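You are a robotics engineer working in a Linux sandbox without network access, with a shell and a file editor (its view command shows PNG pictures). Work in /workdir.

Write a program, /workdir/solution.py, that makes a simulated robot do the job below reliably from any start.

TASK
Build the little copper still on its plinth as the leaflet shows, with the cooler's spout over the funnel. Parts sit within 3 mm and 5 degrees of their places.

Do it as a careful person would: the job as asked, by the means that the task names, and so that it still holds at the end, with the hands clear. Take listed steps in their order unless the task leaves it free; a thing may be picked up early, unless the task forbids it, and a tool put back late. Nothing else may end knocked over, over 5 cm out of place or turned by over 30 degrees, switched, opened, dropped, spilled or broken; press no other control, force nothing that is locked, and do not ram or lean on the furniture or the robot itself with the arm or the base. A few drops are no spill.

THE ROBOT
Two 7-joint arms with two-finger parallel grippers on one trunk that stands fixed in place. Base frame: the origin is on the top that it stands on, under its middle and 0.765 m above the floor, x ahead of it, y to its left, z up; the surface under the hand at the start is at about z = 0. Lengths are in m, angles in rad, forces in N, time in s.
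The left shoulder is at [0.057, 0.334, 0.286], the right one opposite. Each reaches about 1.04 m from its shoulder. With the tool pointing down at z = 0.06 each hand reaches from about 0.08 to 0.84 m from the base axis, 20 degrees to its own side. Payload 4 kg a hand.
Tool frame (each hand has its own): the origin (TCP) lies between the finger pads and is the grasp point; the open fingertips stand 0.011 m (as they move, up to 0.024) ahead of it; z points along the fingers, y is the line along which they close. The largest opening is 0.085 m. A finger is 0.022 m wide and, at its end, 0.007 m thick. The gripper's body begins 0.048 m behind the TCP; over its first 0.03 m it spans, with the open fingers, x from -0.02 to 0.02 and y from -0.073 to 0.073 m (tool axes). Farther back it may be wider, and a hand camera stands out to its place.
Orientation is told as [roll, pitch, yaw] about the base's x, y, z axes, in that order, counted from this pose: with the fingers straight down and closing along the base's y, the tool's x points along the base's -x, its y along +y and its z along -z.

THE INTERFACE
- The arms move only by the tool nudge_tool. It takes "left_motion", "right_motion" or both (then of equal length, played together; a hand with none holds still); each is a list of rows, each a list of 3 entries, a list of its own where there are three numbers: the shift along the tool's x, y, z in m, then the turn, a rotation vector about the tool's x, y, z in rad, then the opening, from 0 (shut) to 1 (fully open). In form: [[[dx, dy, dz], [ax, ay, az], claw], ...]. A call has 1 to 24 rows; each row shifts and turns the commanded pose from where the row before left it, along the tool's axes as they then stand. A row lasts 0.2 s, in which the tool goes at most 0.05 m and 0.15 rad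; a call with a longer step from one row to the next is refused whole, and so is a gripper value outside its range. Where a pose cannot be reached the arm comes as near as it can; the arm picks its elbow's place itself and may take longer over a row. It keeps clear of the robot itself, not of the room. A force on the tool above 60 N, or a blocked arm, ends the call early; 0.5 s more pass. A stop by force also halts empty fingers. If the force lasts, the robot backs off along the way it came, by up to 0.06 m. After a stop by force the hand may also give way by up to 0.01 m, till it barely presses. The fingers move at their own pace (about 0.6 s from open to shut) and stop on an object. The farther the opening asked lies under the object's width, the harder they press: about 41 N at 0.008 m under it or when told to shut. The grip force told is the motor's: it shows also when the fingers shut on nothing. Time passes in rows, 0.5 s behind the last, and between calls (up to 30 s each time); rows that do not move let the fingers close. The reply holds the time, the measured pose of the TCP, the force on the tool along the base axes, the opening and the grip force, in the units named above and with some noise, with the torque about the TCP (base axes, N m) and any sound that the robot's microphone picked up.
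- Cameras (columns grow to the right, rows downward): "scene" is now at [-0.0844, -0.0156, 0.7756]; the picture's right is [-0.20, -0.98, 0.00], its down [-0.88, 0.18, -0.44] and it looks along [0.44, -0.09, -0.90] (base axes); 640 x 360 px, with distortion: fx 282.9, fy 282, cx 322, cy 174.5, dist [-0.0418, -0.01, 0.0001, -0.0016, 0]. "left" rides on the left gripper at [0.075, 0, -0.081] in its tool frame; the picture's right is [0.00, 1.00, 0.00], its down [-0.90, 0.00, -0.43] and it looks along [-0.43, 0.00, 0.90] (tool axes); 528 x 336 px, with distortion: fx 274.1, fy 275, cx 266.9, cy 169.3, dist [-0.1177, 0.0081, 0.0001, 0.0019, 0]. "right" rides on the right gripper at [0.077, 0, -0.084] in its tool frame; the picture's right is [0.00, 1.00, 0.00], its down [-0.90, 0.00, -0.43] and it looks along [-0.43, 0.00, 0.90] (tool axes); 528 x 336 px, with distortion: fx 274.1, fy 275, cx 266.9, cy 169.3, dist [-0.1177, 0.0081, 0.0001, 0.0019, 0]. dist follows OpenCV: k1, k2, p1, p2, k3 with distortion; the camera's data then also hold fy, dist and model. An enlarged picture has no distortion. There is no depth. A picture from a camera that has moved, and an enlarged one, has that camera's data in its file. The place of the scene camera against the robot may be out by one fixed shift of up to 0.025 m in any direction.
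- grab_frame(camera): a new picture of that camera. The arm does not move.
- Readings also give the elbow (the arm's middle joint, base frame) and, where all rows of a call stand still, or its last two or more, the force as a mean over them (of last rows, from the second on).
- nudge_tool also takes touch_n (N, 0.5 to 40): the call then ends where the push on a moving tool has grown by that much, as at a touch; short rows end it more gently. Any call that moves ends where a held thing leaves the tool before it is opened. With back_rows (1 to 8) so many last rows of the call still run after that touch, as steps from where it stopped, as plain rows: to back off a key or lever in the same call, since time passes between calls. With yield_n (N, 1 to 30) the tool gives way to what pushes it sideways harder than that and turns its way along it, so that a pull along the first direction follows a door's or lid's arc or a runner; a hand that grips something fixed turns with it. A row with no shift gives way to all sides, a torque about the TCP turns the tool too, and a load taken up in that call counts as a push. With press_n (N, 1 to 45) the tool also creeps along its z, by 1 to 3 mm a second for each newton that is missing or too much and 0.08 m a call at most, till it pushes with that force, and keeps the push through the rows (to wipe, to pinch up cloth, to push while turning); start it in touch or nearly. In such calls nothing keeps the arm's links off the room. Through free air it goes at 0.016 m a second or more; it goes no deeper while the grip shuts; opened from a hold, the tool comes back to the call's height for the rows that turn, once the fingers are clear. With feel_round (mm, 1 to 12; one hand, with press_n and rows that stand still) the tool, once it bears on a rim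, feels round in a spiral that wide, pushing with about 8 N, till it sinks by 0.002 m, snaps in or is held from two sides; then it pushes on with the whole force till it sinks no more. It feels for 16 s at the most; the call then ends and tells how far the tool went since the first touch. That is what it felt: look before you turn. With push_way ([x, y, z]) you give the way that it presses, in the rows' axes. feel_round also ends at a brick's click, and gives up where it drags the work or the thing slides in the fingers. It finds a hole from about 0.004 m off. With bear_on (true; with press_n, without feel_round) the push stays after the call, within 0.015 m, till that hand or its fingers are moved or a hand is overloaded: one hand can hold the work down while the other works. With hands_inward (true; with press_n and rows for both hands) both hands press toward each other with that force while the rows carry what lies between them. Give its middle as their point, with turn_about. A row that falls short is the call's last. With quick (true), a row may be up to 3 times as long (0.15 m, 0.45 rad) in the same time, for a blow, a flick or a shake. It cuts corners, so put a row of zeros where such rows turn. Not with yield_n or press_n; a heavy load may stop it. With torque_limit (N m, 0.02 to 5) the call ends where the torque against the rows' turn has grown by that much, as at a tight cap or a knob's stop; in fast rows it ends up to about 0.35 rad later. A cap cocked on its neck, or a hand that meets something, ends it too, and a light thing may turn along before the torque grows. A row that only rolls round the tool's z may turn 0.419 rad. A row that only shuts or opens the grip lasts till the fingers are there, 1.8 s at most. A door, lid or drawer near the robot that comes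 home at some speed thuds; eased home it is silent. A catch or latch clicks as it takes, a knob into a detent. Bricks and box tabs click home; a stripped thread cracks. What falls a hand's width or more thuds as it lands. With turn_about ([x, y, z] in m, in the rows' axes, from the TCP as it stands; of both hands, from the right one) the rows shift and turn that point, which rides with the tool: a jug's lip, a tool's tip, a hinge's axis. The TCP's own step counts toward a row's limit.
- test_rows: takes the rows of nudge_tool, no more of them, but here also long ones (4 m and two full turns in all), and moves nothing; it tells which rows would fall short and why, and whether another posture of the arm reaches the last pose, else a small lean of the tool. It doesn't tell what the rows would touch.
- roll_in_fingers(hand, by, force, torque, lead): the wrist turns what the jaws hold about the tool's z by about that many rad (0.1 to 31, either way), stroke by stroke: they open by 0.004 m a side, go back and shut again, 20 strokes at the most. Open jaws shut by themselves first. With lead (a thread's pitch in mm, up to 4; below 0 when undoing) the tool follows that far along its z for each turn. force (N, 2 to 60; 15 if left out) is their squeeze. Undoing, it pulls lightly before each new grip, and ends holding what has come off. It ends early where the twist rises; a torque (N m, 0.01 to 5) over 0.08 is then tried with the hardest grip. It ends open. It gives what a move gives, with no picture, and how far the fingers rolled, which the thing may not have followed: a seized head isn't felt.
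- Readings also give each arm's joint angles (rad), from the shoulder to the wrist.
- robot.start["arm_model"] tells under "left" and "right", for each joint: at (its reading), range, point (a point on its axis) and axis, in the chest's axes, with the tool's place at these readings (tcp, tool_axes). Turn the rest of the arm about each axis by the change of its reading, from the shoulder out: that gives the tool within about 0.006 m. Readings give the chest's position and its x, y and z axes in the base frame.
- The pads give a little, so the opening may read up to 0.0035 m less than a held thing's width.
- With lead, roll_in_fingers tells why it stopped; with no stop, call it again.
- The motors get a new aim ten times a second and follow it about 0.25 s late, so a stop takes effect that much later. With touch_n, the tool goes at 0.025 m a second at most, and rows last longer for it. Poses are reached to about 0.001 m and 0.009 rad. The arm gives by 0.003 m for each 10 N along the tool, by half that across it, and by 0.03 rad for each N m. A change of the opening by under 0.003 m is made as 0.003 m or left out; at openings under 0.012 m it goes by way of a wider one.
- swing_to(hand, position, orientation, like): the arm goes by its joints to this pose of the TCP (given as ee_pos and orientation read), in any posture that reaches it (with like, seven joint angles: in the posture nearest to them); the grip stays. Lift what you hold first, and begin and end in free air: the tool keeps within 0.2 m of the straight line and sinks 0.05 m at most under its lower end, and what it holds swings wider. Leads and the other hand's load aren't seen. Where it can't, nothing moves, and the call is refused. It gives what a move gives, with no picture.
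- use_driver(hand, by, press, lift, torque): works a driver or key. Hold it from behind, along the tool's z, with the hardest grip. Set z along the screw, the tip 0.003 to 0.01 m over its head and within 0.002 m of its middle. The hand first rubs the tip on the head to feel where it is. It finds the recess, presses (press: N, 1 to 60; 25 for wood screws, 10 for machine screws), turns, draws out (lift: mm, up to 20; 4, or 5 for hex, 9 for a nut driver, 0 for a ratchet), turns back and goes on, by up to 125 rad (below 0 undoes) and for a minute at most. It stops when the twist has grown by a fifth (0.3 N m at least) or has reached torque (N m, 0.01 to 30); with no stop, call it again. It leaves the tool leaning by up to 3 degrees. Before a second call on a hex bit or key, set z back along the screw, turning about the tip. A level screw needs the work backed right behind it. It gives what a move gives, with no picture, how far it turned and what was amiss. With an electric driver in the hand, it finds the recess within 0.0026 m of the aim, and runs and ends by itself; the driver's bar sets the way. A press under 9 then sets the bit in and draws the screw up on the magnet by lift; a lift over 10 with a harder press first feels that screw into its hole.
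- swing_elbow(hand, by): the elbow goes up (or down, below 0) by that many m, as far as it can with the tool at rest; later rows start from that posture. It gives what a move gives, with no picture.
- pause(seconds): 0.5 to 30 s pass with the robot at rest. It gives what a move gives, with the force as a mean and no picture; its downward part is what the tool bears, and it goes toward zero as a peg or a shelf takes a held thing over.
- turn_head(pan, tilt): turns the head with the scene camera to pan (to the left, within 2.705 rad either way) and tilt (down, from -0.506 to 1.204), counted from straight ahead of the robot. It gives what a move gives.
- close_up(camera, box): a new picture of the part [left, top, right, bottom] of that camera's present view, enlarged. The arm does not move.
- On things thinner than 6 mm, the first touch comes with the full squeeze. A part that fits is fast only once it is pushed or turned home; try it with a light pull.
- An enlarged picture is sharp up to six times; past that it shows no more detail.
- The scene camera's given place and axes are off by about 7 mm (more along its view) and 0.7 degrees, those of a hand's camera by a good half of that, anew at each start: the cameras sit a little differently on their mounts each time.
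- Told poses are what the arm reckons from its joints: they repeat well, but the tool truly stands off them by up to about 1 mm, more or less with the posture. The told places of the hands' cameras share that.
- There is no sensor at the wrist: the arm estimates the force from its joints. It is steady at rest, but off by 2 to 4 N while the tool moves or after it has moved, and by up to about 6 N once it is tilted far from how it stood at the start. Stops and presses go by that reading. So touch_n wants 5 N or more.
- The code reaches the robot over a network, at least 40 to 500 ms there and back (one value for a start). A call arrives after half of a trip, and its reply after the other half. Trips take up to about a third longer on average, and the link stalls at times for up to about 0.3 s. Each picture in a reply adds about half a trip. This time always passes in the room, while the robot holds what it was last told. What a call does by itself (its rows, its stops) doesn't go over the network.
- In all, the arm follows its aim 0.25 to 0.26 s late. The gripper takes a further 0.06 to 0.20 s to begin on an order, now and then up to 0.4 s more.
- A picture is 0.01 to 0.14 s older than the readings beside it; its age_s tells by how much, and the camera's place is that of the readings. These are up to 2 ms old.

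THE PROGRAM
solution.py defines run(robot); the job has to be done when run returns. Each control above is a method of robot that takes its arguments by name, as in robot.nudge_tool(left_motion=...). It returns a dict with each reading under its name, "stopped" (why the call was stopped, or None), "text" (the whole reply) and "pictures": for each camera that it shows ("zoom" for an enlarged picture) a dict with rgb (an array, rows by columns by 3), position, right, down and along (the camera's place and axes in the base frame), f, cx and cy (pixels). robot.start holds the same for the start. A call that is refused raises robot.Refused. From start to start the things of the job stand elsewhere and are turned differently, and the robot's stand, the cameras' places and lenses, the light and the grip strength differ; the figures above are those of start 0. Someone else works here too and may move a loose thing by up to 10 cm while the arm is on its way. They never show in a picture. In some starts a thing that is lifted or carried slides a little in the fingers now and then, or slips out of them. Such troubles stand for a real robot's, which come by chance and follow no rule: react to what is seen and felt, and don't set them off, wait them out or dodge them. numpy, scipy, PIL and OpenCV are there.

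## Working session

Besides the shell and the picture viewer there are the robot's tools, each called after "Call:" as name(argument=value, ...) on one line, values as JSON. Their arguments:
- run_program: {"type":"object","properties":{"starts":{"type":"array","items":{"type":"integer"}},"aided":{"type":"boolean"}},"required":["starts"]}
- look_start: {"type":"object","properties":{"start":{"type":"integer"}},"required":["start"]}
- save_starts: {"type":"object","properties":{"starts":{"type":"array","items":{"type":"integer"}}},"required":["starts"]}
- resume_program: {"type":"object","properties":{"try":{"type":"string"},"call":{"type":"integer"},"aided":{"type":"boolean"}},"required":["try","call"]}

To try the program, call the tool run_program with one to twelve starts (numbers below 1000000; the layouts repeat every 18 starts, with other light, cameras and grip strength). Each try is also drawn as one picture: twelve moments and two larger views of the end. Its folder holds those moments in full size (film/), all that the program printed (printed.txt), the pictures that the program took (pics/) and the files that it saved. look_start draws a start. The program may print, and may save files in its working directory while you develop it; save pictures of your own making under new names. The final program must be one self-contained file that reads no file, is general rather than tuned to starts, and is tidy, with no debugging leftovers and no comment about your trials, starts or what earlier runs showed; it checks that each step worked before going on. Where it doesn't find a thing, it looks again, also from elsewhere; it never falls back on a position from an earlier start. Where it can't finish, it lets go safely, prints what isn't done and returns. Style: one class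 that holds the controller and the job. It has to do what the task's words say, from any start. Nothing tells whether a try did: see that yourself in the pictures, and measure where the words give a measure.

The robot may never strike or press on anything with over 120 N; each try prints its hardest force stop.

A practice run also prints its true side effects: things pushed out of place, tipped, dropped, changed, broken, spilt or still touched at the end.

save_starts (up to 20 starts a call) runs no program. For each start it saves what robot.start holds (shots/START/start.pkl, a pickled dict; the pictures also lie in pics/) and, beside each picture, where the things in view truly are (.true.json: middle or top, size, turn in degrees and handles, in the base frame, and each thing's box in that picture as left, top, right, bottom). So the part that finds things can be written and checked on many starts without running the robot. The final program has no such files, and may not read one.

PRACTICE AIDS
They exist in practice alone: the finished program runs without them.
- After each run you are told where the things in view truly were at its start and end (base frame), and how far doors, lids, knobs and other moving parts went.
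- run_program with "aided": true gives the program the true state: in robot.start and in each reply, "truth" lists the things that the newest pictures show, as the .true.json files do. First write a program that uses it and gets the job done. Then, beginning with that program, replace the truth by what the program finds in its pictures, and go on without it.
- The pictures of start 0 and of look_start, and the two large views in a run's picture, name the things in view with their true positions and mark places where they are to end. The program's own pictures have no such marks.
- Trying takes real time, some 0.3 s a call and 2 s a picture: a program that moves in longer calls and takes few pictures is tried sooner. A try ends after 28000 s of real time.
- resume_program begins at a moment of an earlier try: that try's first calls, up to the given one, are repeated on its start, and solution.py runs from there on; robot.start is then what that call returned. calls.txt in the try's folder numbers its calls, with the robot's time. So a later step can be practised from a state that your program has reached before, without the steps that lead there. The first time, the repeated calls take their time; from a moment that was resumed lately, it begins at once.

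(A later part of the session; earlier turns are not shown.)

```bash
cd /workdir; cat dev/p4*.py dev/p5*.py
```

```text
# ------------------------------------------------------------------ search
# Templates of a shape's edges are slid over the pictures, each laid onto one
# level plane, a tile of the table at a time.

CELL, TILE = 2 * MM, 16
TABLE = np.array([0.04, -0.54]), np.array([0.62, 0.54])
WHOLE_TABLE = np.array([-0.06, -0.56]), np.array([0.7, 0.56])
BINS, TEMPLATE_POINTS, SIGHT_STEP = 8, 72, 10 * DEG
PLAUSIBLE = 0.33
STAGES = (False, 5 * MM), (True, 5 * MM), (True, 24 * MM)  # whether fallen, and on what height


def edge_response(view):
    """For each pixel and direction, how much more (in percent) than by chance an edge runs close by."""
    if view.response is None:
        xx, xy, yy = np.moveaxis(view.tensor, -1, 0)
        angle, slope = 0.5 * np.arctan2(2 * xy, xx - yy), np.sqrt(0.5 * (xx + yy + np.hypot(xx - yy, 2 * xy)))
        rows, columns = np.indices(slope.shape, np.float32)
        beside = [cv2.remap(slope, columns + k * np.cos(angle), rows + k * np.sin(angle), cv2.INTER_LINEAR) for k in (-1, 1)]
        strength = (slope >= np.maximum(*beside)) * slope ** 2 / (slope ** 2 + (2 * EDGE_CONTRAST) ** 2)
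        layers = []
        for k in range(BINS):
            match = strength * np.sin(angle - k * np.pi / BINS).astype(np.float32) ** 16
            near = cv2.GaussianBlur(cv2.dilate(match, np.ones((3, 3))), (0, 0), 1.0)
            layers.append(near - cv2.blur(near, (31, 31)))
        view.response = np.round(100 * np.array(layers)).astype(np.int8)
    return view.response


def templates(shape, eyes):
    """Samples of the shape's edges (point, tangent) for eyes given from its centre."""
    def template(polar, azimuth):
        if (polar, azimuth) not in shape.templates:
            if shape.round and azimuth:
                found = template(polar, 0) @ spun(azimuth * SIGHT_STEP)[:3, :3].T
            else:
                sight = Rotation.from_euler("yz", [polar * SIGHT_STEP + 0.01, azimuth * SIGHT_STEP]).apply(UP)
                found = np.stack(visible_edges(shape, shape.centre + 0.35 * sight), axis=1)
                found = np.resize(np.random.default_rng(0).permutation(found), (TEMPLATE_POINTS, 2, 3)).copy()
            shape.templates[polar, azimuth] = found
        return shape.templates[polar, azimuth]

    steps = np.c_[angle_between(eyes, UP), np.arctan2(eyes[:, 1], eyes[:, 0]) % (2 * np.pi)] / SIGHT_STEP
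    return np.array([template(*key) for key in np.round(steps).astype(int).tolist()])


def tilted(tilts):
    """Orientations with these tilts (degrees) toward all sides."""
    angles = [(tilt, way) for tilt in tilts for way in np.linspace(0, 360, 1 + int(26 * np.sin(tilt * DEG)), endpoint=False)]
    return Rotation.from_euler("yz", angles, degrees=True).as_matrix()


def turned(yaws, pitches=(0,), rolls=(0,)):
    """Orientations with all these angles (degrees)."""
    return Rotation.from_euler("xyz", list(product(rolls, pitches, yaws)), degrees=True).as_matrix()


def likely_turns(name, fallen):
    if name == "pipe":
        return turned(range(0, 360, 8), (-12, 0, 12), (-90, -65, 65, 90)) if fallen else turned(range(0, 360, 5))
    return tilted(range(0, 91 if name in REVERSIBLE else 181, 15) if fallen else (0, 13, 26))


def laid_flat(view, origin, size):
    """A view's edge response, laid onto a level grid of cells that begins at the origin."""
    axes = view.camera[:3, :3].T @ np.c_[[0, CELL, 0], [CELL, 0, 0], origin - view.camera[:3, 3]]
    warp = np.vstack([view.f * axes[:2] + np.outer(view.middle, axes[2]), axes[2]])
    return np.array([cv2.warpPerspective(layer, warp, size[::-1].tolist(), flags=cv2.WARP_INVERSE_MAP | cv2.INTER_LINEAR)
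                     for layer in edge_response(view).astype(np.int16)], np.int8)


def search(views, shape, turns, floor, low, high, slack=2):
    """Likely poses of a shape that rests on a floor in one of these orientations,
    the best first. Each picture may disagree by slack cells."""
    heights = floor - ((shape.skin - shape.centre) @ turns[:, 2].T).min(axis=0)
    plane, span, border = heights.mean(), TILE + 2 * slack, int(shape.reach / CELL) + 50
    tiles = np.ceil((high - low) / (CELL * TILE)).astype(int)
    origin, size = low - CELL * (border + slack), tiles * TILE + 2 * border + span
    windows = [np.lib.stride_tricks.sliding_window_view(laid_flat(view, np.r_[origin, plane], size), (span, span), axis=(1, 2))
               for view in views]
    found = []
    for tile in np.ndindex(*tiles):
        middle = low + CELL * (TILE * np.array(tile) + (TILE - 1) / 2)
        centres = np.c_[np.tile(middle, (len(turns), 1)), heights]
        total, count = np.zeros((len(turns), TILE, TILE)), np.full(len(turns), TEMPLATE_POINTS)
        for view, window in zip(views, windows):
            eye, (pixel, depth) = view.camera[:3, 3], project(view, np.r_[middle, plane])
            if not in_frame(view, pixel, -0.7 * view.f * shape.reach / depth):
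                continue
            edges = templates(shape, np.einsum("nij,ni->nj", turns, eye - centres))
            points = (edges[:, :, 0] - shape.centre) @ turns.transpose(0, 2, 1) + centres[:, None]
            seen = project(view, points)[0]
            along = project(view, points + 1e-4 * edges[:, :, 1] @ turns.transpose(0, 2, 1))[0] - seen
            layer = np.round(np.arctan2(along[..., 1], along[..., 0]) * BINS / np.pi).astype(int) % BINS
            ground = eye[:2] + (points[..., :2] - eye[:2]) * (eye[2] - plane) / np.maximum(eye[2] - points[..., 2:], 0.01)
            at = np.clip(np.round((ground - origin) / CELL - (span - 1) / 2).astype(int), 0, size - span)
            score = window[layer, at[..., 0], at[..., 1]].sum(axis=1, dtype=np.int16)
            loose = cv2.dilate(score.reshape(-1, span), np.ones((2 * slack + 1,) * 2)).reshape(score.shape)
            total += (0.8 * loose + 0.2 * score)[:, slack:slack + TILE, slack:slack + TILE]
            count += in_frame(view, seen).sum(axis=1)
        score = total.max(axis=(1, 2)) / (100 * count)
        for k in np.argsort(-score)[:max(3, 60 // tiles.prod())]:
            place = low + CELL * (TILE * np.array(tile) + np.unravel_index(total[k].argmax(), (TILE, TILE)))
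            found.append(Record(pose=posed(shape, turns[k], np.r_[place, heights[k]]), score=score[k]))
    return sorted(found, key=lambda f: -f.score)


def distinct(shape, guesses, count):
    """The first few guesses that differ in place or in direction."""
    kept = []
    for guess in guesses:
        if all(np.linalg.norm(to_world(guess.pose, shape.centre) - to_world(k.pose, shape.centre)) > 0.012
               or angle_between(guess.pose[:3, 2], k.pose[:3, 2]) > 18 * DEG for k in kept):
            kept.append(guess)
        if len(kept) == count or guess.score < 0.6 * guesses[0].score:
            break
    return kept


def strike_out(views, shape, pose):
    """Keeps later searches off the edges that a known thing accounts for."""
    for view in views:
        mask = np.zeros(view.size[::-1], np.uint8)
        pixels, depth = project(view, to_world(pose, shape.skin) if shape.grips else expected_edges(view, shape, pose)[0])
        shown = in_frame(view, pixels, -10)
        for pixel, radius in zip(pixels[shown].astype(int).tolist(), 3.5 * MM * view.f / depth[shown]):
            cv2.circle(mask, pixel, int(min(radius, 20) + 1), 1, -1)
        edge_response(view)[:, mask > 0] = 0


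def best_yaw(views, shape, pose, others=()):
    """The pose spun about its own axis to where its telltale piece is seen, and how clearly."""
    def support(yaw):
        spin = pose @ spun(yaw)
        evidence = gather_evidence(views, shape.telltale, spin, [(shape, spin), *others], 2 * MM)
        return np.sum(nearest_edges(evidence, 0 * evidence.scale, 0.7 * MM)[1] - 0.35) if evidence else 0

    yaws = np.arange(0, 360, 4) * DEG
    supports = np.array([support(yaw) for yaw in yaws])
    rival = max(supports[np.abs(wrapped(yaws - yaws[supports.argmax()])) > 15 * DEG].max(), 0)
    yaws = yaws[supports.argmax()] + np.arange(-6, 6.1, 0.25) * DEG
    supports = ndimage.gaussian_filter1d([support(yaw) for yaw in yaws], 3)
    return pose @ spun(yaws[supports.argmax()]), supports.max() - rival


def colour_gap(views, name, pose):
    """How far the hue seen at a pose is from the part's own."""
    shape, seen = SHAPES[name], [COLOURS[name]]
    for view in views:
        points = to_world(pose, shape.skin[::3])
        points = points[in_frame(view, project(view, points)[0])]
        points = points[~hidden_by(shape, pose, points, view.camera[:3, 3], 1.5 * MM, 0.2 * MM)]
        seen.extend(view.rgb[tuple(np.round(project(view, points)[0][:, ::-1]).astype(int).T)])
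    ratio = np.log((np.median(seen, axis=0) + 3) / np.add(COLOURS[name], 3))
    return np.linalg.norm(ratio - ratio[1])


def plausibility(views, name, fit, known):
    """A fit's support, lessened if it has the wrong colour, floats, sinks in, takes
    another part's place or is mostly hidden."""
    points = to_world(fit.pose, SHAPES[name].skin)
    distances = [(shape, distance_to(shape, to_local(pose, points))) for shape, pose in known]
    gap = min([points[:, 2].min()] + [d.min() for _, d in distances])
    taken = max([0] + [np.mean(d < 1.5 * MM) for shape, d in distances if shape.grips])
    shown = fit.count / (1 + sum(len(expected_edges(view, SHAPES[name], fit.pose)[0]) for view in views))
    return (fit.support - 0.4 * max(colour_gap(views, name, fit.pose) - 0.2, 0)
            - 0.03 * max(abs(gap) / MM - 2, 0) - 2 * max(taken - 0.08, 0) - max(0.5 - shown, 0))


def candidates(views, name, fallen, floor, region, others):
    """Fits of the places where the views may show a loose part."""
    shape = SHAPES[name]
    guesses = distinct(shape, search(views, shape, likely_turns(name, fallen), floor, *region), 5)
    return [fit_pose(views, shape, guess.pose, 3 * MM, 0.15, others) for guess in guesses]


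def around(point, reach):
    return point[:2] - reach, point[:2] + reach


def identify(views, names, known, refuted, region, stages=STAGES):
    """The fits of those of the named loose parts that the views show in a region.
    A place counts for less where a close look has refuted the part before."""
    def rated(name, fit):
        doubts = sum(alike(SHAPES[name], fit.pose, pose, 0.03, np.inf) for pose in refuted[name])
        return Record(name=name, fit=fit, score=plausibility(views, name, fit, others) - 0.15 * doubts)

    found, others = {}, [(SHAPES[name], pose) for name, pose in known.items()]
    for view in views:
        view.response = None
    for name, pose in known.items():
        if "tray" not in name:
            strike_out(views, SHAPES[name], pose)
    for fallen, floor in stages:
        pool = [rated(name, fit) for name in names if name not in found for fit in candidates(views, name, fallen, floor, region, others)]
        for best in sorted(pool, key=lambda c: -c.score):
            name, shape = best.name, SHAPES[best.name]
            if name in found or (best := rated(name, best.fit)).score < PLAUSIBLE - 0.05:
                continue
            if shape.round and (shape.reach < 25 * MM or best.score < 0.45):
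                lowest, spot = to_world(best.fit.pose, shape.skin)[:, 2].min(), around(to_world(best.fit.pose, shape.centre), 15 * MM)
                best = max([best] + [rated(name, fit) for fit in candidates(views, name, True, lowest, spot, others)], key=lambda c: c.score)
            if best.score > PLAUSIBLE:
                pose = best_yaw(views, shape, best.fit.pose, others)[0] if shape.telltale else best.fit.pose
                found[name] = Record(pose=fit_resting(views, shape, pose, 1.5 * MM, 0.05, others).pose, score=best.score)
                others.append((shape, found[name].pose))
                strike_out(views, shape, found[name].pose)
    return found

# ---------------------------------------------------------- arms and hands

HANDS = ("left", "right")
SIDE = {"left": 1.0, "right": -1.0}
SHOULDER = np.array([0.06, 0.33, 0.286])
UPPER_ARM, FOREARM, WRIST_TO_TCP = 0.421, 0.314, 0.3095
SWIVEL = 30 * DEG
FINGERS_DOWN = np.diag([-1.0, 1.0, -1.0])
MAX_OPENING = 0.085
ROW_SHIFT, ROW_TURN, CALL_ROWS = 0.04, 0.135, 24


def tool_pose(position, roll=0.0, pitch=0.0, yaw=0.0):
    pose = pose_of(position)
    pose[:3, :3] = Rotation.from_euler("xyz", [roll, pitch, yaw]).as_matrix() @ FINGERS_DOWN
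    return pose


def for_hand(hand, poses):
    """Mirrors tool poses of the left hand to this hand, or back."""
    mirror = np.diag([1, SIDE[hand], 1, 1])
    return mirror @ poses @ mirror


def forearms(wrists, swivel):
    """For stacked places of the left wrist, with the elbow swung out this far: the
    forearm's axes (y through the elbow's hinge, z along), the elbow's angle and its height."""
    span, way = np.linalg.norm(wrists - SHOULDER, axis=1, keepdims=True), unit(wrists - SHOULDER)
    ahead = np.clip((span ** 2 + UPPER_ARM ** 2 - FOREARM ** 2) / (2 * span * UPPER_ARM), -0.9999, 0.9999)
    over = unit(UP - way * way[:, 2:])
    upper = ahead * way + np.sqrt(1 - ahead ** 2) * (np.cos(swivel) * over + np.sin(swivel) * np.cross(over, way))
    along = unit(span * way - UPPER_ARM * upper)
    hinge = unit(np.cross(upper, along))
    return np.stack([np.cross(hinge, along), hinge, along], -1), angle_between(upper, along), SHOULDER[2] + UPPER_ARM * upper[:, 2]


def wrist_joints(hand, poses, swivel):
    """The last four joint angles and the elbow's height for stacked tool poses."""
    poses = for_hand(hand, poses)
    axes, q4, elbow = forearms(poses[:, :3, 3] - WRIST_TO_TCP * poses[:, :3, 2], swivel)
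    turn = np.moveaxis(np.swapaxes(axes, 1, 2) @ poses[:, :3, :3], 0, -1)
    return q4, np.arctan2(turn[1, 2], turn[0, 2]), np.arccos(np.clip(turn[2, 2], -1, 1)), np.arctan2(-turn[2, 1], turn[2, 0]), elbow


def joint_room(hand, poses):
    """How far (rad) stacked tool poses keep from joint limits, from stretched joints and from a low elbow."""
    q4, q5, q6, q7, elbow = np.stack([wrist_joints(hand, poses, swivel) for swivel in (0, SWIVEL)], axis=1)
    q7 = np.unwrap(q7, axis=0)
    return np.min([4 * (2.5 - q4), q4 - 0.5, 2.6 - np.abs(q5), 2 * (q6 - 0.2), 1.95 - q6, 3.0 - np.abs(q7), 6 * (elbow - 0.35)], axis=(0, 1))


def tip_ahead(opening):
    """How far the fingertips stand ahead of the TCP; they swing on links."""
    return np.sqrt(0.057 ** 2 - (opening / 2 - 0.005) ** 2) - 0.0325


@cache
def hand_shape(opening):
    """The gripper with its camera and wrist in the tool's frame, and the room that each skin point needs."""
    y, tip = opening / 2 / MM, tip_ahead(opening) / MM
    knuckle = -62 - 25 * (y / 42.5) ** 1.3
    finger = [((-11, y, tip - 4), (11, y + 7, tip), 4), ((-11, y, tip - 38), (11, y + 7, tip - 4), 6),
              ((-7, y + 7, tip - 38), (7, y + 13.5, tip - 7), 8), ((-15, y, tip - 50), (15, y + 16, tip - 38), 11),
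              ((-15, y + 8, tip - 62), (15, y + 34, tip - 44), 14), ((-14, 30, knuckle - 7), (14, max(66, y + 31), tip - 62), 20)]
    other = [((a[0], -b[1], a[2]), (b[0], -a[1], b[2]), step) for a, b, step in finger]
    body = [((-20, -41, -98), (20, 41, -48), 17), ((-55, -13, -118), (-32, 13, -82), 20),
            ((65, -15, -115), (99, 15, -86), 16), ((35, -54, -168), (80, 54, -140), 30)]
    blocks = [block(a, b, step, shows_edges=False) for a, b, step in finger + other + body]
    wrist = [[0.042 * np.cos(a), 0.042 * np.sin(a), z] for z in np.arange(-0.1, -0.37, -0.025) for a in np.arange(10) * np.pi / 5]
    skin = np.vstack([b.skin for b in blocks] + [wrist])
    room = np.interp(skin[:, 2] / MM, [-150, tip - 45, tip - 15], [12 * MM, 5 * MM, 1.5 * MM])
    return Record(skin=skin, room=room, hull=ConvexHull(skin).vertices,
                  fingers=[shape_of(*blocks[:6]), shape_of(*blocks[6:12]), shape_of(blocks[12])])


def straight(start, end, step=ROW_SHIFT):
    """Poses on the straight way from one pose to another, without the first."""
    shift, turn = end[:3, 3] - start[:3, 3], turn_between(start, end)
    count = int(max(np.linalg.norm(shift) / step, np.linalg.norm(turn) / ROW_TURN)) + 1
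    return np.array([twisted(start, np.r_[shift, turn] * k / count, start[:3, 3]) for k in range(1, count + 1)])


def sweep(hand, start, end):
    """Poses from start to end, a row apart, with the wrist going round the
    shoulder, its joints turning evenly and the tool's height changing evenly."""
    def between(pair):
        return np.linspace(*pair, 241)

    ends = for_hand(hand, np.array([start, end]))
    joints = between(np.transpose(wrist_joints("left", ends, SWIVEL / 2)[1:4]))
    turns = Rotation.from_euler("ZYZ", joints + [0, 0, np.pi]).as_matrix()
    wrists = ends[:, :3, 3] - WRIST_TO_TCP * ends[:, :3, 2]
    flat = (wrists - SHOULDER) @ [1, 1j, 0]
    flat = between(np.abs(flat)) * np.exp(1j * between(np.angle(flat)))
    wrists, poses = np.c_[SHOULDER[0] + flat.real, SHOULDER[1] + flat.imag, between(wrists[:, 2])], between(ends)
    for _ in range(6):
        poses[:, :3, :3] = forearms(wrists, SWIVEL / 2)[0] @ turns
        poses[:, :3, 3] = wrists + WRIST_TO_TCP * poses[:, :3, 2]
        wrists[:, 2] += 0.5 * (between(ends[:, 2, 3]) - poses[:, 2, 3])
    steps = np.diff(poses, axis=0)
    rows = np.cumsum(np.maximum(np.linalg.norm(steps[:, :3, 3], axis=1) / ROW_SHIFT,
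                                np.linalg.norm(steps[:, :3, :3], axis=(1, 2)) / (2 ** 0.5 * ROW_TURN)))
    marks = np.linspace(0, rows[-1], 2 + int(1.15 * rows[-1]))[1:-1]
    return [*for_hand(hand, poses[np.searchsorted(rows, marks)]), end]


def rows_along(start, path, claw):
    """The rows of nudge_tool that lead through a path of poses."""
    rows = []
    for pose in path:
        step = np.linalg.inv(start) @ pose
        rows.append([step[:3, 3].tolist(), Rotation.from_matrix(step[:3, :3]).as_rotvec().tolist(), claw])
        start = pose
    return rows
```

```bash
cd /workdir; cat dev/p6*.py
```

```text
# ---------------------------------------------------------------- planning

HOME_YAW = 150 * DEG
HOME = tool_pose((0.22, 0.63, 0.36), yaw=HOME_YAW)
PARKED = {hand: for_hand(hand, HOME) for hand in HANDS}
HOME_JOINTS = [-1.08, 0.07, 0.0, 1.62, 0.0, 1.45, 1.6]
PILLAR = shape_of(lathe([(0, 0), (56, 0), (56, 700), (0, 700)]))
PILLARS = [(PILLAR, pose_of(foot)) for foot in ((0.06, 0.33, 0), (0.06, -0.33, 0), (-0.03, 0, 0))]
IDLE_HAND = shape_of(block((-60, -80, -340), (100, 80, 15), 40))
SPINS = np.array([spun(angle) for angle in np.arange(0, 360, 15) * DEG])
STAND_OFF, ASIDE_RISE = 0.07, 0.013
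DRAWN_BACK = pose_of(UP * -STAND_OFF)
OPEN_SPOT = np.array([0.4, 0.15])
CRUISE = 0.105  # clears any loose part, wherever it has been put
SPARE, RELEASE_SPARE = (16 * MM, 9 * MM), 8 * MM
COMFORT, FAIR_COST, REGRIP_COST = 8 * MM, 4.5, 1.0
TAKING, PUTTING = 0, 1


def gaps_to(obstacles, points, room):
    """For stacked sets of points, how much more than their room they keep from each obstacle."""
    low, high = points.min(axis=(0, 1)), points.max(axis=(0, 1))
    gaps = np.ones((len(obstacles), len(points)))
    for gap, (shape, pose) in zip(gaps, obstacles):
        centre = to_world(pose, shape.centre)
        if np.linalg.norm(centre - np.clip(centre, low, high)) < shape.reach + 0.03:
            local = to_local(pose, points)
            near = np.all(np.abs(local - shape.centre) < shape.high - shape.centre + 0.03, axis=-1)
            distance = np.ones(near.shape)
            distance[near] = distance_to(shape, local[near])
            gap[:] = (distance - room).min(axis=1)
    return gaps


def crowding(poses, skin, room, obstacles):
    """A cost for stacked poses of a skin that grows as it nears the table or a
    thing, and is infinite where it lacks its room."""
    points = to_world(poses, skin)
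    gaps = np.vstack([(points[..., 2] - room).min(axis=1), gaps_to(obstacles, points, room)])
    return np.where(gaps < 0, np.inf, np.maximum(1 - gaps / COMFORT, 0) ** 2).sum(axis=0)


def crowding_along(poses, opening, ways, lengths, obstacles, cost):
    """Adds to a cost the worst crowding of the hand as it draws away from each pose."""
    hand, worst = hand_shape(opening), np.zeros(len(poses))
    for length in lengths:
        left = np.isfinite(cost + worst)
        if left.any():
            there = shifted(poses, ways * length)[left]
            worst[left] = np.maximum(worst[left], crowding(there, hand.skin, hand.room, obstacles))
    return cost + worst


def posture_cost(hand, poses, way, length):
    """A cost for tool poses that lean or that come near the arm's limits, there or further along a way."""
    room = np.minimum(joint_room(hand, poses), joint_room(hand, shifted(poses, way * length)))
    lean = angle_between(poses[:, :3, 2], -UP)
    return np.where((room > 0.08) & (lean < 100 * DEG), 0.8 * (lean / (45 * DEG)) ** 1.5 + 2 * np.maximum(0.35 - room, 0), np.inf)


@cache
def grips_of(name):
    """The ways to hold a part. Each has tool poses in the part's frame, spun
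    about the held cylinder, with costs that favour a long line of contact."""
    shape, grips = SHAPES[name], []
    for rank, (foot, top, radius) in enumerate(np.array(shape.grips) * MM):
        heights = np.linspace(top - 4.5 * MM, foot + 4.5 * MM, 1 + int((top - foot) / (14 * MM)))
        line, width = UP * np.linspace(foot, top, 120)[:, None], 2 * radius
        tip = tip_ahead(width)
        for height, depth, aside, lean in product(heights, (1.3, 2.5, 4.5, 7.5, 11), (0, 6), range(-165, 181, 15)):
            base = tool_pose(UP * height, pitch=lean * DEG) @ pose_of((np.sign(np.sin(2 * lean * DEG)) * aside * MM, 0, depth * MM - tip))
            x, _, z = to_local(base, line).T
            contact = (top - foot) * np.mean((np.abs(x) < 10 * MM) & (z < tip) & (z > tip - 35 * MM)) / MM
            if contact < 5.4 or depth < 0.07 * min(abs(lean), 180 - abs(lean), 60) or (aside and (lean % 90 == 0 or top - foot > 15 * MM)):
                continue
            poses = shape.grip_frames[rank] @ SPINS @ base
            trial = poses[:1] if shape.round else poses
            gaps = [gaps_to([(shape, np.eye(4))], to_world(shifted(trial, -trial[:, :3, 2] * back), hand.skin), hand.room * share)
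                    for hand, share, back in [(hand_shape(width + 3 * MM), 0.2, 0)]
                    + [(hand_shape(width + SPARE[1]), 0.6, back) for back in np.arange(0, STAND_OFF, 0.01)]]
            cost = 0.3 * rank + 0.04 * (max(16 - contact, 0) + max(7.5 - depth, 0) + aside) + 0.2 * max(8 - contact, 0) ** 2
            cost = np.where(np.min(gaps, axis=(0, 1)) > 0, cost, np.inf) * np.ones(len(poses))
            if np.isfinite(cost).any():
                grips.append(Record(poses=poses, width=width, cost=cost))
    return grips


def way_out(shape, pose, parts):
    """The direction in which a part comes free of the others: straight up, unless one overhangs it."""
    def scraping(way):
        points = to_world(np.array([shifted(pose, way * length) for length in np.arange(4, 70, 6) * MM]), shape.skin)
        return np.maximum(-gaps_to(parts, points, 0.5 * MM).min(axis=1), 0).sum() + 5 * MM * (1 - way[2]) ** 0.5

    return min(tilted((0, 25, 50))[:, :, 2], key=scraping)


def seat_of(name, poses):
    """Where a part belongs, from the poses of the things that take it."""
    _, *hosts = SEATS[name]
    points = np.array([to_world(poses[host], np.multiply(point, MM)) for host, point, _ in hosts])
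    own = np.mean([point for _, _, point in hosts], axis=0) * MM
    yaw = heading(poses["plinth"]) if len(hosts) == 1 else np.arctan2(*(points[1] - points[0])[1::-1])
    return pose_of(points.mean(axis=0), UP * yaw) @ pose_of(-own)


def alike(shape, a, b, shift, turn):
    """Whether two poses of a shape differ by less than this; a round shape's spin does not count."""
    angle = angle_between(a[:3, 2], b[:3, 2]) if shape.round else np.linalg.norm(turn_between(a, b))
    return np.linalg.norm(to_world(a, shape.centre) - to_world(b, shape.centre)) < shift and angle < turn


def resting_poses(name, poses):
    """Poses at which a part can be put aside, on the freest spot of the bare table ahead of either tray."""
    shape, rests = SHAPES[name], []
    taken = cKDTree(np.vstack([to_world(pose, SHAPES[other].skin) for other, pose in poses.items() if other != name])[:, :2])
    turns = [turn for tilt in RESTING_TILTS[name]
             for turn in turned([0] if shape.round and tilt % 180 == 0 else range(0, 360, 45), rolls=[-tilt])]
    for tray, side in (("boiler tray", 1), ("cooler tray", -1)):
        grid = to_world(poses[tray], np.array(list(product(range(190, 301, 10), range(-20, 71, 10), [0]))) * [MM, side * MM, 0])
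        free = taken.query(grid[:, :2])[0]
        best = np.argmax(np.minimum(free, 0.1) - 0.1 * grid[:, 0])
        if free[best] > shape.reach + 0.01:
            rests += [posed(shape, turn, grid[best] - UP * ((shape.skin - shape.centre) @ turn[2]).min()) for turn in turns]
    return rests


def taking_costs(picks, width, way, obstacles, cost):
    """Adds to a cost the crowding of the hand as it comes to a part and lifts it, for each spare opening."""
    cost = crowding_along(picks, width, way, (0, 0.012, 0.03, 0.05), obstacles, cost)
    return np.array([crowding_along(picks, width + spare, -picks[:, :3, 2], (0, 0.01, 0.022, 0.036, 0.052, STAND_OFF),
                                    obstacles, cost + 0.4 * rank) for rank, spare in enumerate(SPARE)])


def placing_cost(places, width, rise, obstacles, cost):
    """Adds to a cost the crowding of the hand as it lowers a part, lets go and draws back."""
    cost = crowding_along(places, width, UP, np.linspace(0, rise, 4), obstacles, cost)
    return crowding_along(places, width + RELEASE_SPARE, -places[:, :3, 2], (0, 0.015, 0.035, STAND_OFF), obstacles, cost)


def holding_costs(tools, grips, rise, shunned):
    """For tool poses by state, grip and spin: the costs of taking and of putting with either
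    hand, and a first guess at the crowding, from the table alone. Grips like the
    shunned tool poses are taken only for want of others."""
    hands = [hand_shape(grip.width) for grip in grips]
    guess = np.stack([2 * crowding(tools[:, g].reshape(-1, 4, 4), hand.skin[hand.hull], hand.room[hand.hull], [])
                      .reshape(len(tools), -1) + 0.15 for g, hand in enumerate(hands)], axis=1)
    own = np.zeros(guess.shape) + [grip.cost for grip in grips]
    own[0] += sum(np.sum(tools[0, ..., :3, :3] * tried[:3, :3], axis=(-1, -2)) > 2.7 for tried in shunned)
    able = np.isfinite(guess + own) & (tools[..., 2, 2] < 0.2)
    poses, costs = tools[able], np.full((2, *able.shape, len(HANDS)), np.inf)
    for h, hand in enumerate(HANDS):
        costs[TAKING, able, h] = (own[able] + posture_cost(hand, poses, -poses[:, :3, 2], STAND_OFF)
                                  + 2 * np.maximum(-SIDE[hand] * poses[:, 1, 3], 0) + 0.03 * np.abs(wrist_joints(hand, poses, 0)[3]))
        costs[PUTTING, able, h] = posture_cost(hand, poses, UP, rise + 0.05)
    return costs, guess


def cheapest_series(costs, goal):
    """The cost and the legs (from state, to state, hold) of the cheapest way from
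    the first state to a goal, given the costs of taking and putting by state and hold."""
    taking, putting = costs.reshape(2, len(goal), -1)
    to_go = np.where(goal, 0, np.inf)
    for _ in range(5):
        landing = putting + (to_go + REGRIP_COST * ~goal)[:, None]
        leaving = taking + landing.min(axis=0)
        to_go = np.where(goal, 0, leaving.min(axis=1))
    state, legs = 0, []
    while np.isfinite(to_go[0]) and not goal[state]:
        hold = leaving[state].argmin()
        legs.append((state, state := landing[:, hold].argmin(), np.unravel_index(hold, costs.shape[2:])))
    return to_go[0], legs


def plan_carry(name, pose, goals, rise, obstacles, rests=(), shunned=(), limit=30):
    """The first carry of the best series that takes a part from its pose, if need be by way
    of rests, to one of the goals, onto which it is lowered by rise; None if all cost over
    the limit. Crowding is worked out only for the holds of the series that looks best so far."""
    shape, grips, states = SHAPES[name], grips_of(name), np.array([pose, *rests, *goals])
    goal, way = np.arange(len(states)) > len(rests), way_out(shape, pose, [(s, p) for s, p in obstacles if s.grips])
    tools = states[:, None, None] @ np.array([grip.poses for grip in grips])
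    plain, guess = holding_costs(tools, grips, rise, shunned)
    costs, checked = plain + guess[..., None], {}
    while True:
        cost, legs = cheapest_series(costs.min(axis=3, keepdims=True) if shape.round else costs, goal)
        holds = {(phase, leg[phase], leg[2][0]) for leg in legs for phase in (TAKING, PUTTING)}
        if cost > limit or holds <= checked.keys():
            break
        for key in holds - checked.keys():
            phase, state, g = key
            start = np.where(np.isfinite(plain[key]).any(axis=1), 0, np.inf)
            checked[key] = (placing_cost(tools[state, g], grips[g].width, rise if goal[state] else ASIDE_RISE, obstacles, start)[None]
                            if phase == PUTTING else taking_costs(tools[state, g], grips[g].width, UP if state else way, obstacles, start))
            costs[key] = plain[key] + checked[key].min(axis=0)[:, None]
    if cost > limit:
        return None
    _, state, (g, spin, h) = legs[0]
    spin = costs[TAKING, 0, g, :, h].argmin() if shape.round else spin
    return Record(cost=cost, name=name, hand=HANDS[h], grip=grips[g].poses[spin], width=grips[g].width, way=way, goal=states[state],
                  opening=grips[g].width + SPARE[checked[TAKING, 0, g][:, spin].argmin()])


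def plan_place(held, tool, goals, rise, obstacles):
    """The tool pose that best brings a part, as it is held, to one of the goals,
    with that goal's index; earlier goals are preferred. None if there is none."""
    shape = SHAPES[held.name]
    spins = SPINS if shape.round else SPINS[:1]
    in_hand = held.planned if alike(shape, held.planned, held.pose, 3 * MM, 4 * DEG) else held.pose
    places = np.concatenate([goal @ spins for goal in goals]) @ np.linalg.inv(in_hand)
    index = np.arange(len(places)) // len(spins)
    cost = posture_cost(held.hand, places, UP, rise + 0.05) + 2 * (index > 0) - 0.1 * np.sum(places[:, :3, :3] * tool[:3, :3], axis=(1, 2))
    cost = placing_cost(places, held.width, rise, obstacles, cost)
    return Record(place=places[cost.argmin()], index=index[cost.argmin()]) if np.isfinite(cost.min()) else None


def obstacles_among(poses, *left_out):
    return PILLARS + [(SHAPES[name], pose) for name, pose in poses.items() if name not in left_out]


def plan_step(name, poses, loose, shunned):
    """The next carry toward seating a part: onto its seat if a fair grip allows it, else to a
    place where it can be gripped anew, else a carry of the loose part that is in the way."""
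    pose, seat, rise = poses[name], seat_of(name, poses), SEATS[name][0] * MM
    descent = to_world(np.array([shifted(seat, UP * height) for height in np.linspace(0, rise + 0.05, 8)]), SHAPES[name].skin)

    def seating(*left_out):
        obstacles = obstacles_among(poses, name, *left_out)
        if np.any(gaps_to([(SHAPES[other], poses[other]) for other in set(loose) - {name, *left_out}], descent, 10 * MM) < 0):
            return None
        return (plan_carry(name, pose, [seat], rise, obstacles, (), shunned[name], FAIR_COST)
                or plan_carry(name, pose, [seat], rise, obstacles, resting_poses(name, poses), shunned[name]))

    if plan := seating():
        return plan
    gaps = {other: min(np.linalg.norm(poses[other][:2, 3] - p[:2, 3]) for p in (pose, seat)) - SHAPES[other].reach
            for other in loose if other != name}
    near = [other for other in sorted(gaps, key=gaps.get) if gaps[other] < 0.1]
    if not near or not seating(*near):
        return None
    plans = (plan_carry(other, poses[other], resting_poses(other, poses), ASIDE_RISE, obstacles_among(poses, other), (), shunned[other])
             for other in chain(filter(seating, near), near))
    return next(filter(None, plans), None)


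def aimed(mount, target, yaw, pitch, distance):
    """The tool pose from which a camera on this mount sees a target, clear above the fingers."""
    pose = tool_pose((0, 0, 0), pitch=pitch * DEG, yaw=yaw * DEG)
    return shifted(pose, target - to_world(pose @ mount, unit(np.array([0, -0.2, 1])) * distance))


def plan_look(hand, mount, target, direction, distance, obstacles):
    """The cost and the tool pose of the best look at a target from about this direction and distance."""
    stops = list(product(range(0, 360, 20), (-30, -15, 0, 15, 30), distance * np.array([1, 1.2, 1.45, 1.75])))
    poses = np.array([aimed(mount, target, *stop) for stop in stops])
    sight = (poses @ mount)[:, :3, 3] - target
    cost = (posture_cost(hand, poses, UP, 0.05) + 4 * angle_between(sight, direction)
            + np.linalg.norm(sight, axis=1) / distance + np.where(poses[:, 2, 3] < CRUISE + 0.02, np.inf, 0))
    cost = crowding_along(poses, MAX_OPENING, UP, (-0.015, 0.02), obstacles, cost)
    return cost.min(), poses[cost.argmin()]


def plan_route(hand, start, end, opening, load, obstacles):
    """The lowest free path between two tool poses: up, across and down, if need be by
    way of the open middle of the table. The load holds points of a carried part in
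    the tool's frame. None if there is none."""
    shape = hand_shape(opening)
    skin, room = np.vstack([shape.skin, load]), np.r_[np.maximum(shape.room, 8 * MM), np.full(len(load), 9 * MM)]
    limit = min(0, joint_room(hand, start[None])[0] - 0.05)

    def free(path, first_room, last_room):
        fine = np.concatenate([straight(a, b, 0.015) for a, b in zip(path, path[1:])])
        rooms = np.linspace(first_room, last_room, len(fine) + 1)[1:]
        return joint_room(hand, fine).min() > limit and np.isfinite(crowding(fine, skin, rooms, obstacles)).all()

    def over(pose, height, load_room):
        """A free pose at this height, straight over a pose or else slanting toward the open table."""
        tight, snug = (np.r_[0.5 * shape.room, np.full(len(load), r)] for r in (load_room, 0))
        inward = unit(np.r_[OPEN_SPOT * [1, SIDE[hand]] - pose[:2, 3], 0])
        for drift in (0, 0.04, 0.1, 0.18):
            top = shifted(pose, UP * max(height - pose[2, 3], 0) + inward * drift)
            if free([top, top], room, room) and (free([top, pose], room, snug) if drift else free([top, pose], tight, tight)):
                return top
        return None

    def cruising(pose):
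        return pose[2, 3] + CRUISE - (skin @ pose[2, :3] + pose[2, 3]).min()

    lowest = min(start[2, 3], end[2, 3])
    if np.linalg.norm(end[:2, 3] - start[:2, 3]) > 0.08:
        lowest = max(lowest, cruising(start), cruising(end))
    for height in np.arange(lowest, 0.5, 0.02):
        if (first := over(start, height, -0.01)) is None or (last := over(end, height, 0)) is None:
            continue
        inward = [shifted(pose, [max(0.35 - pose[0, 3], 0), -0.3 * pose[1, 3], 0]) for pose in (first, last)]
        for stops in ([first, last], [first, inward[1], last], [first, inward[0], last], [first, *inward, last]):
            across = [pose for a, b in zip(stops, stops[1:]) for pose in sweep(hand, a, b)]
            if free([first, *across], room, room):
                return [first, first, *across, last, end]
    return None
```

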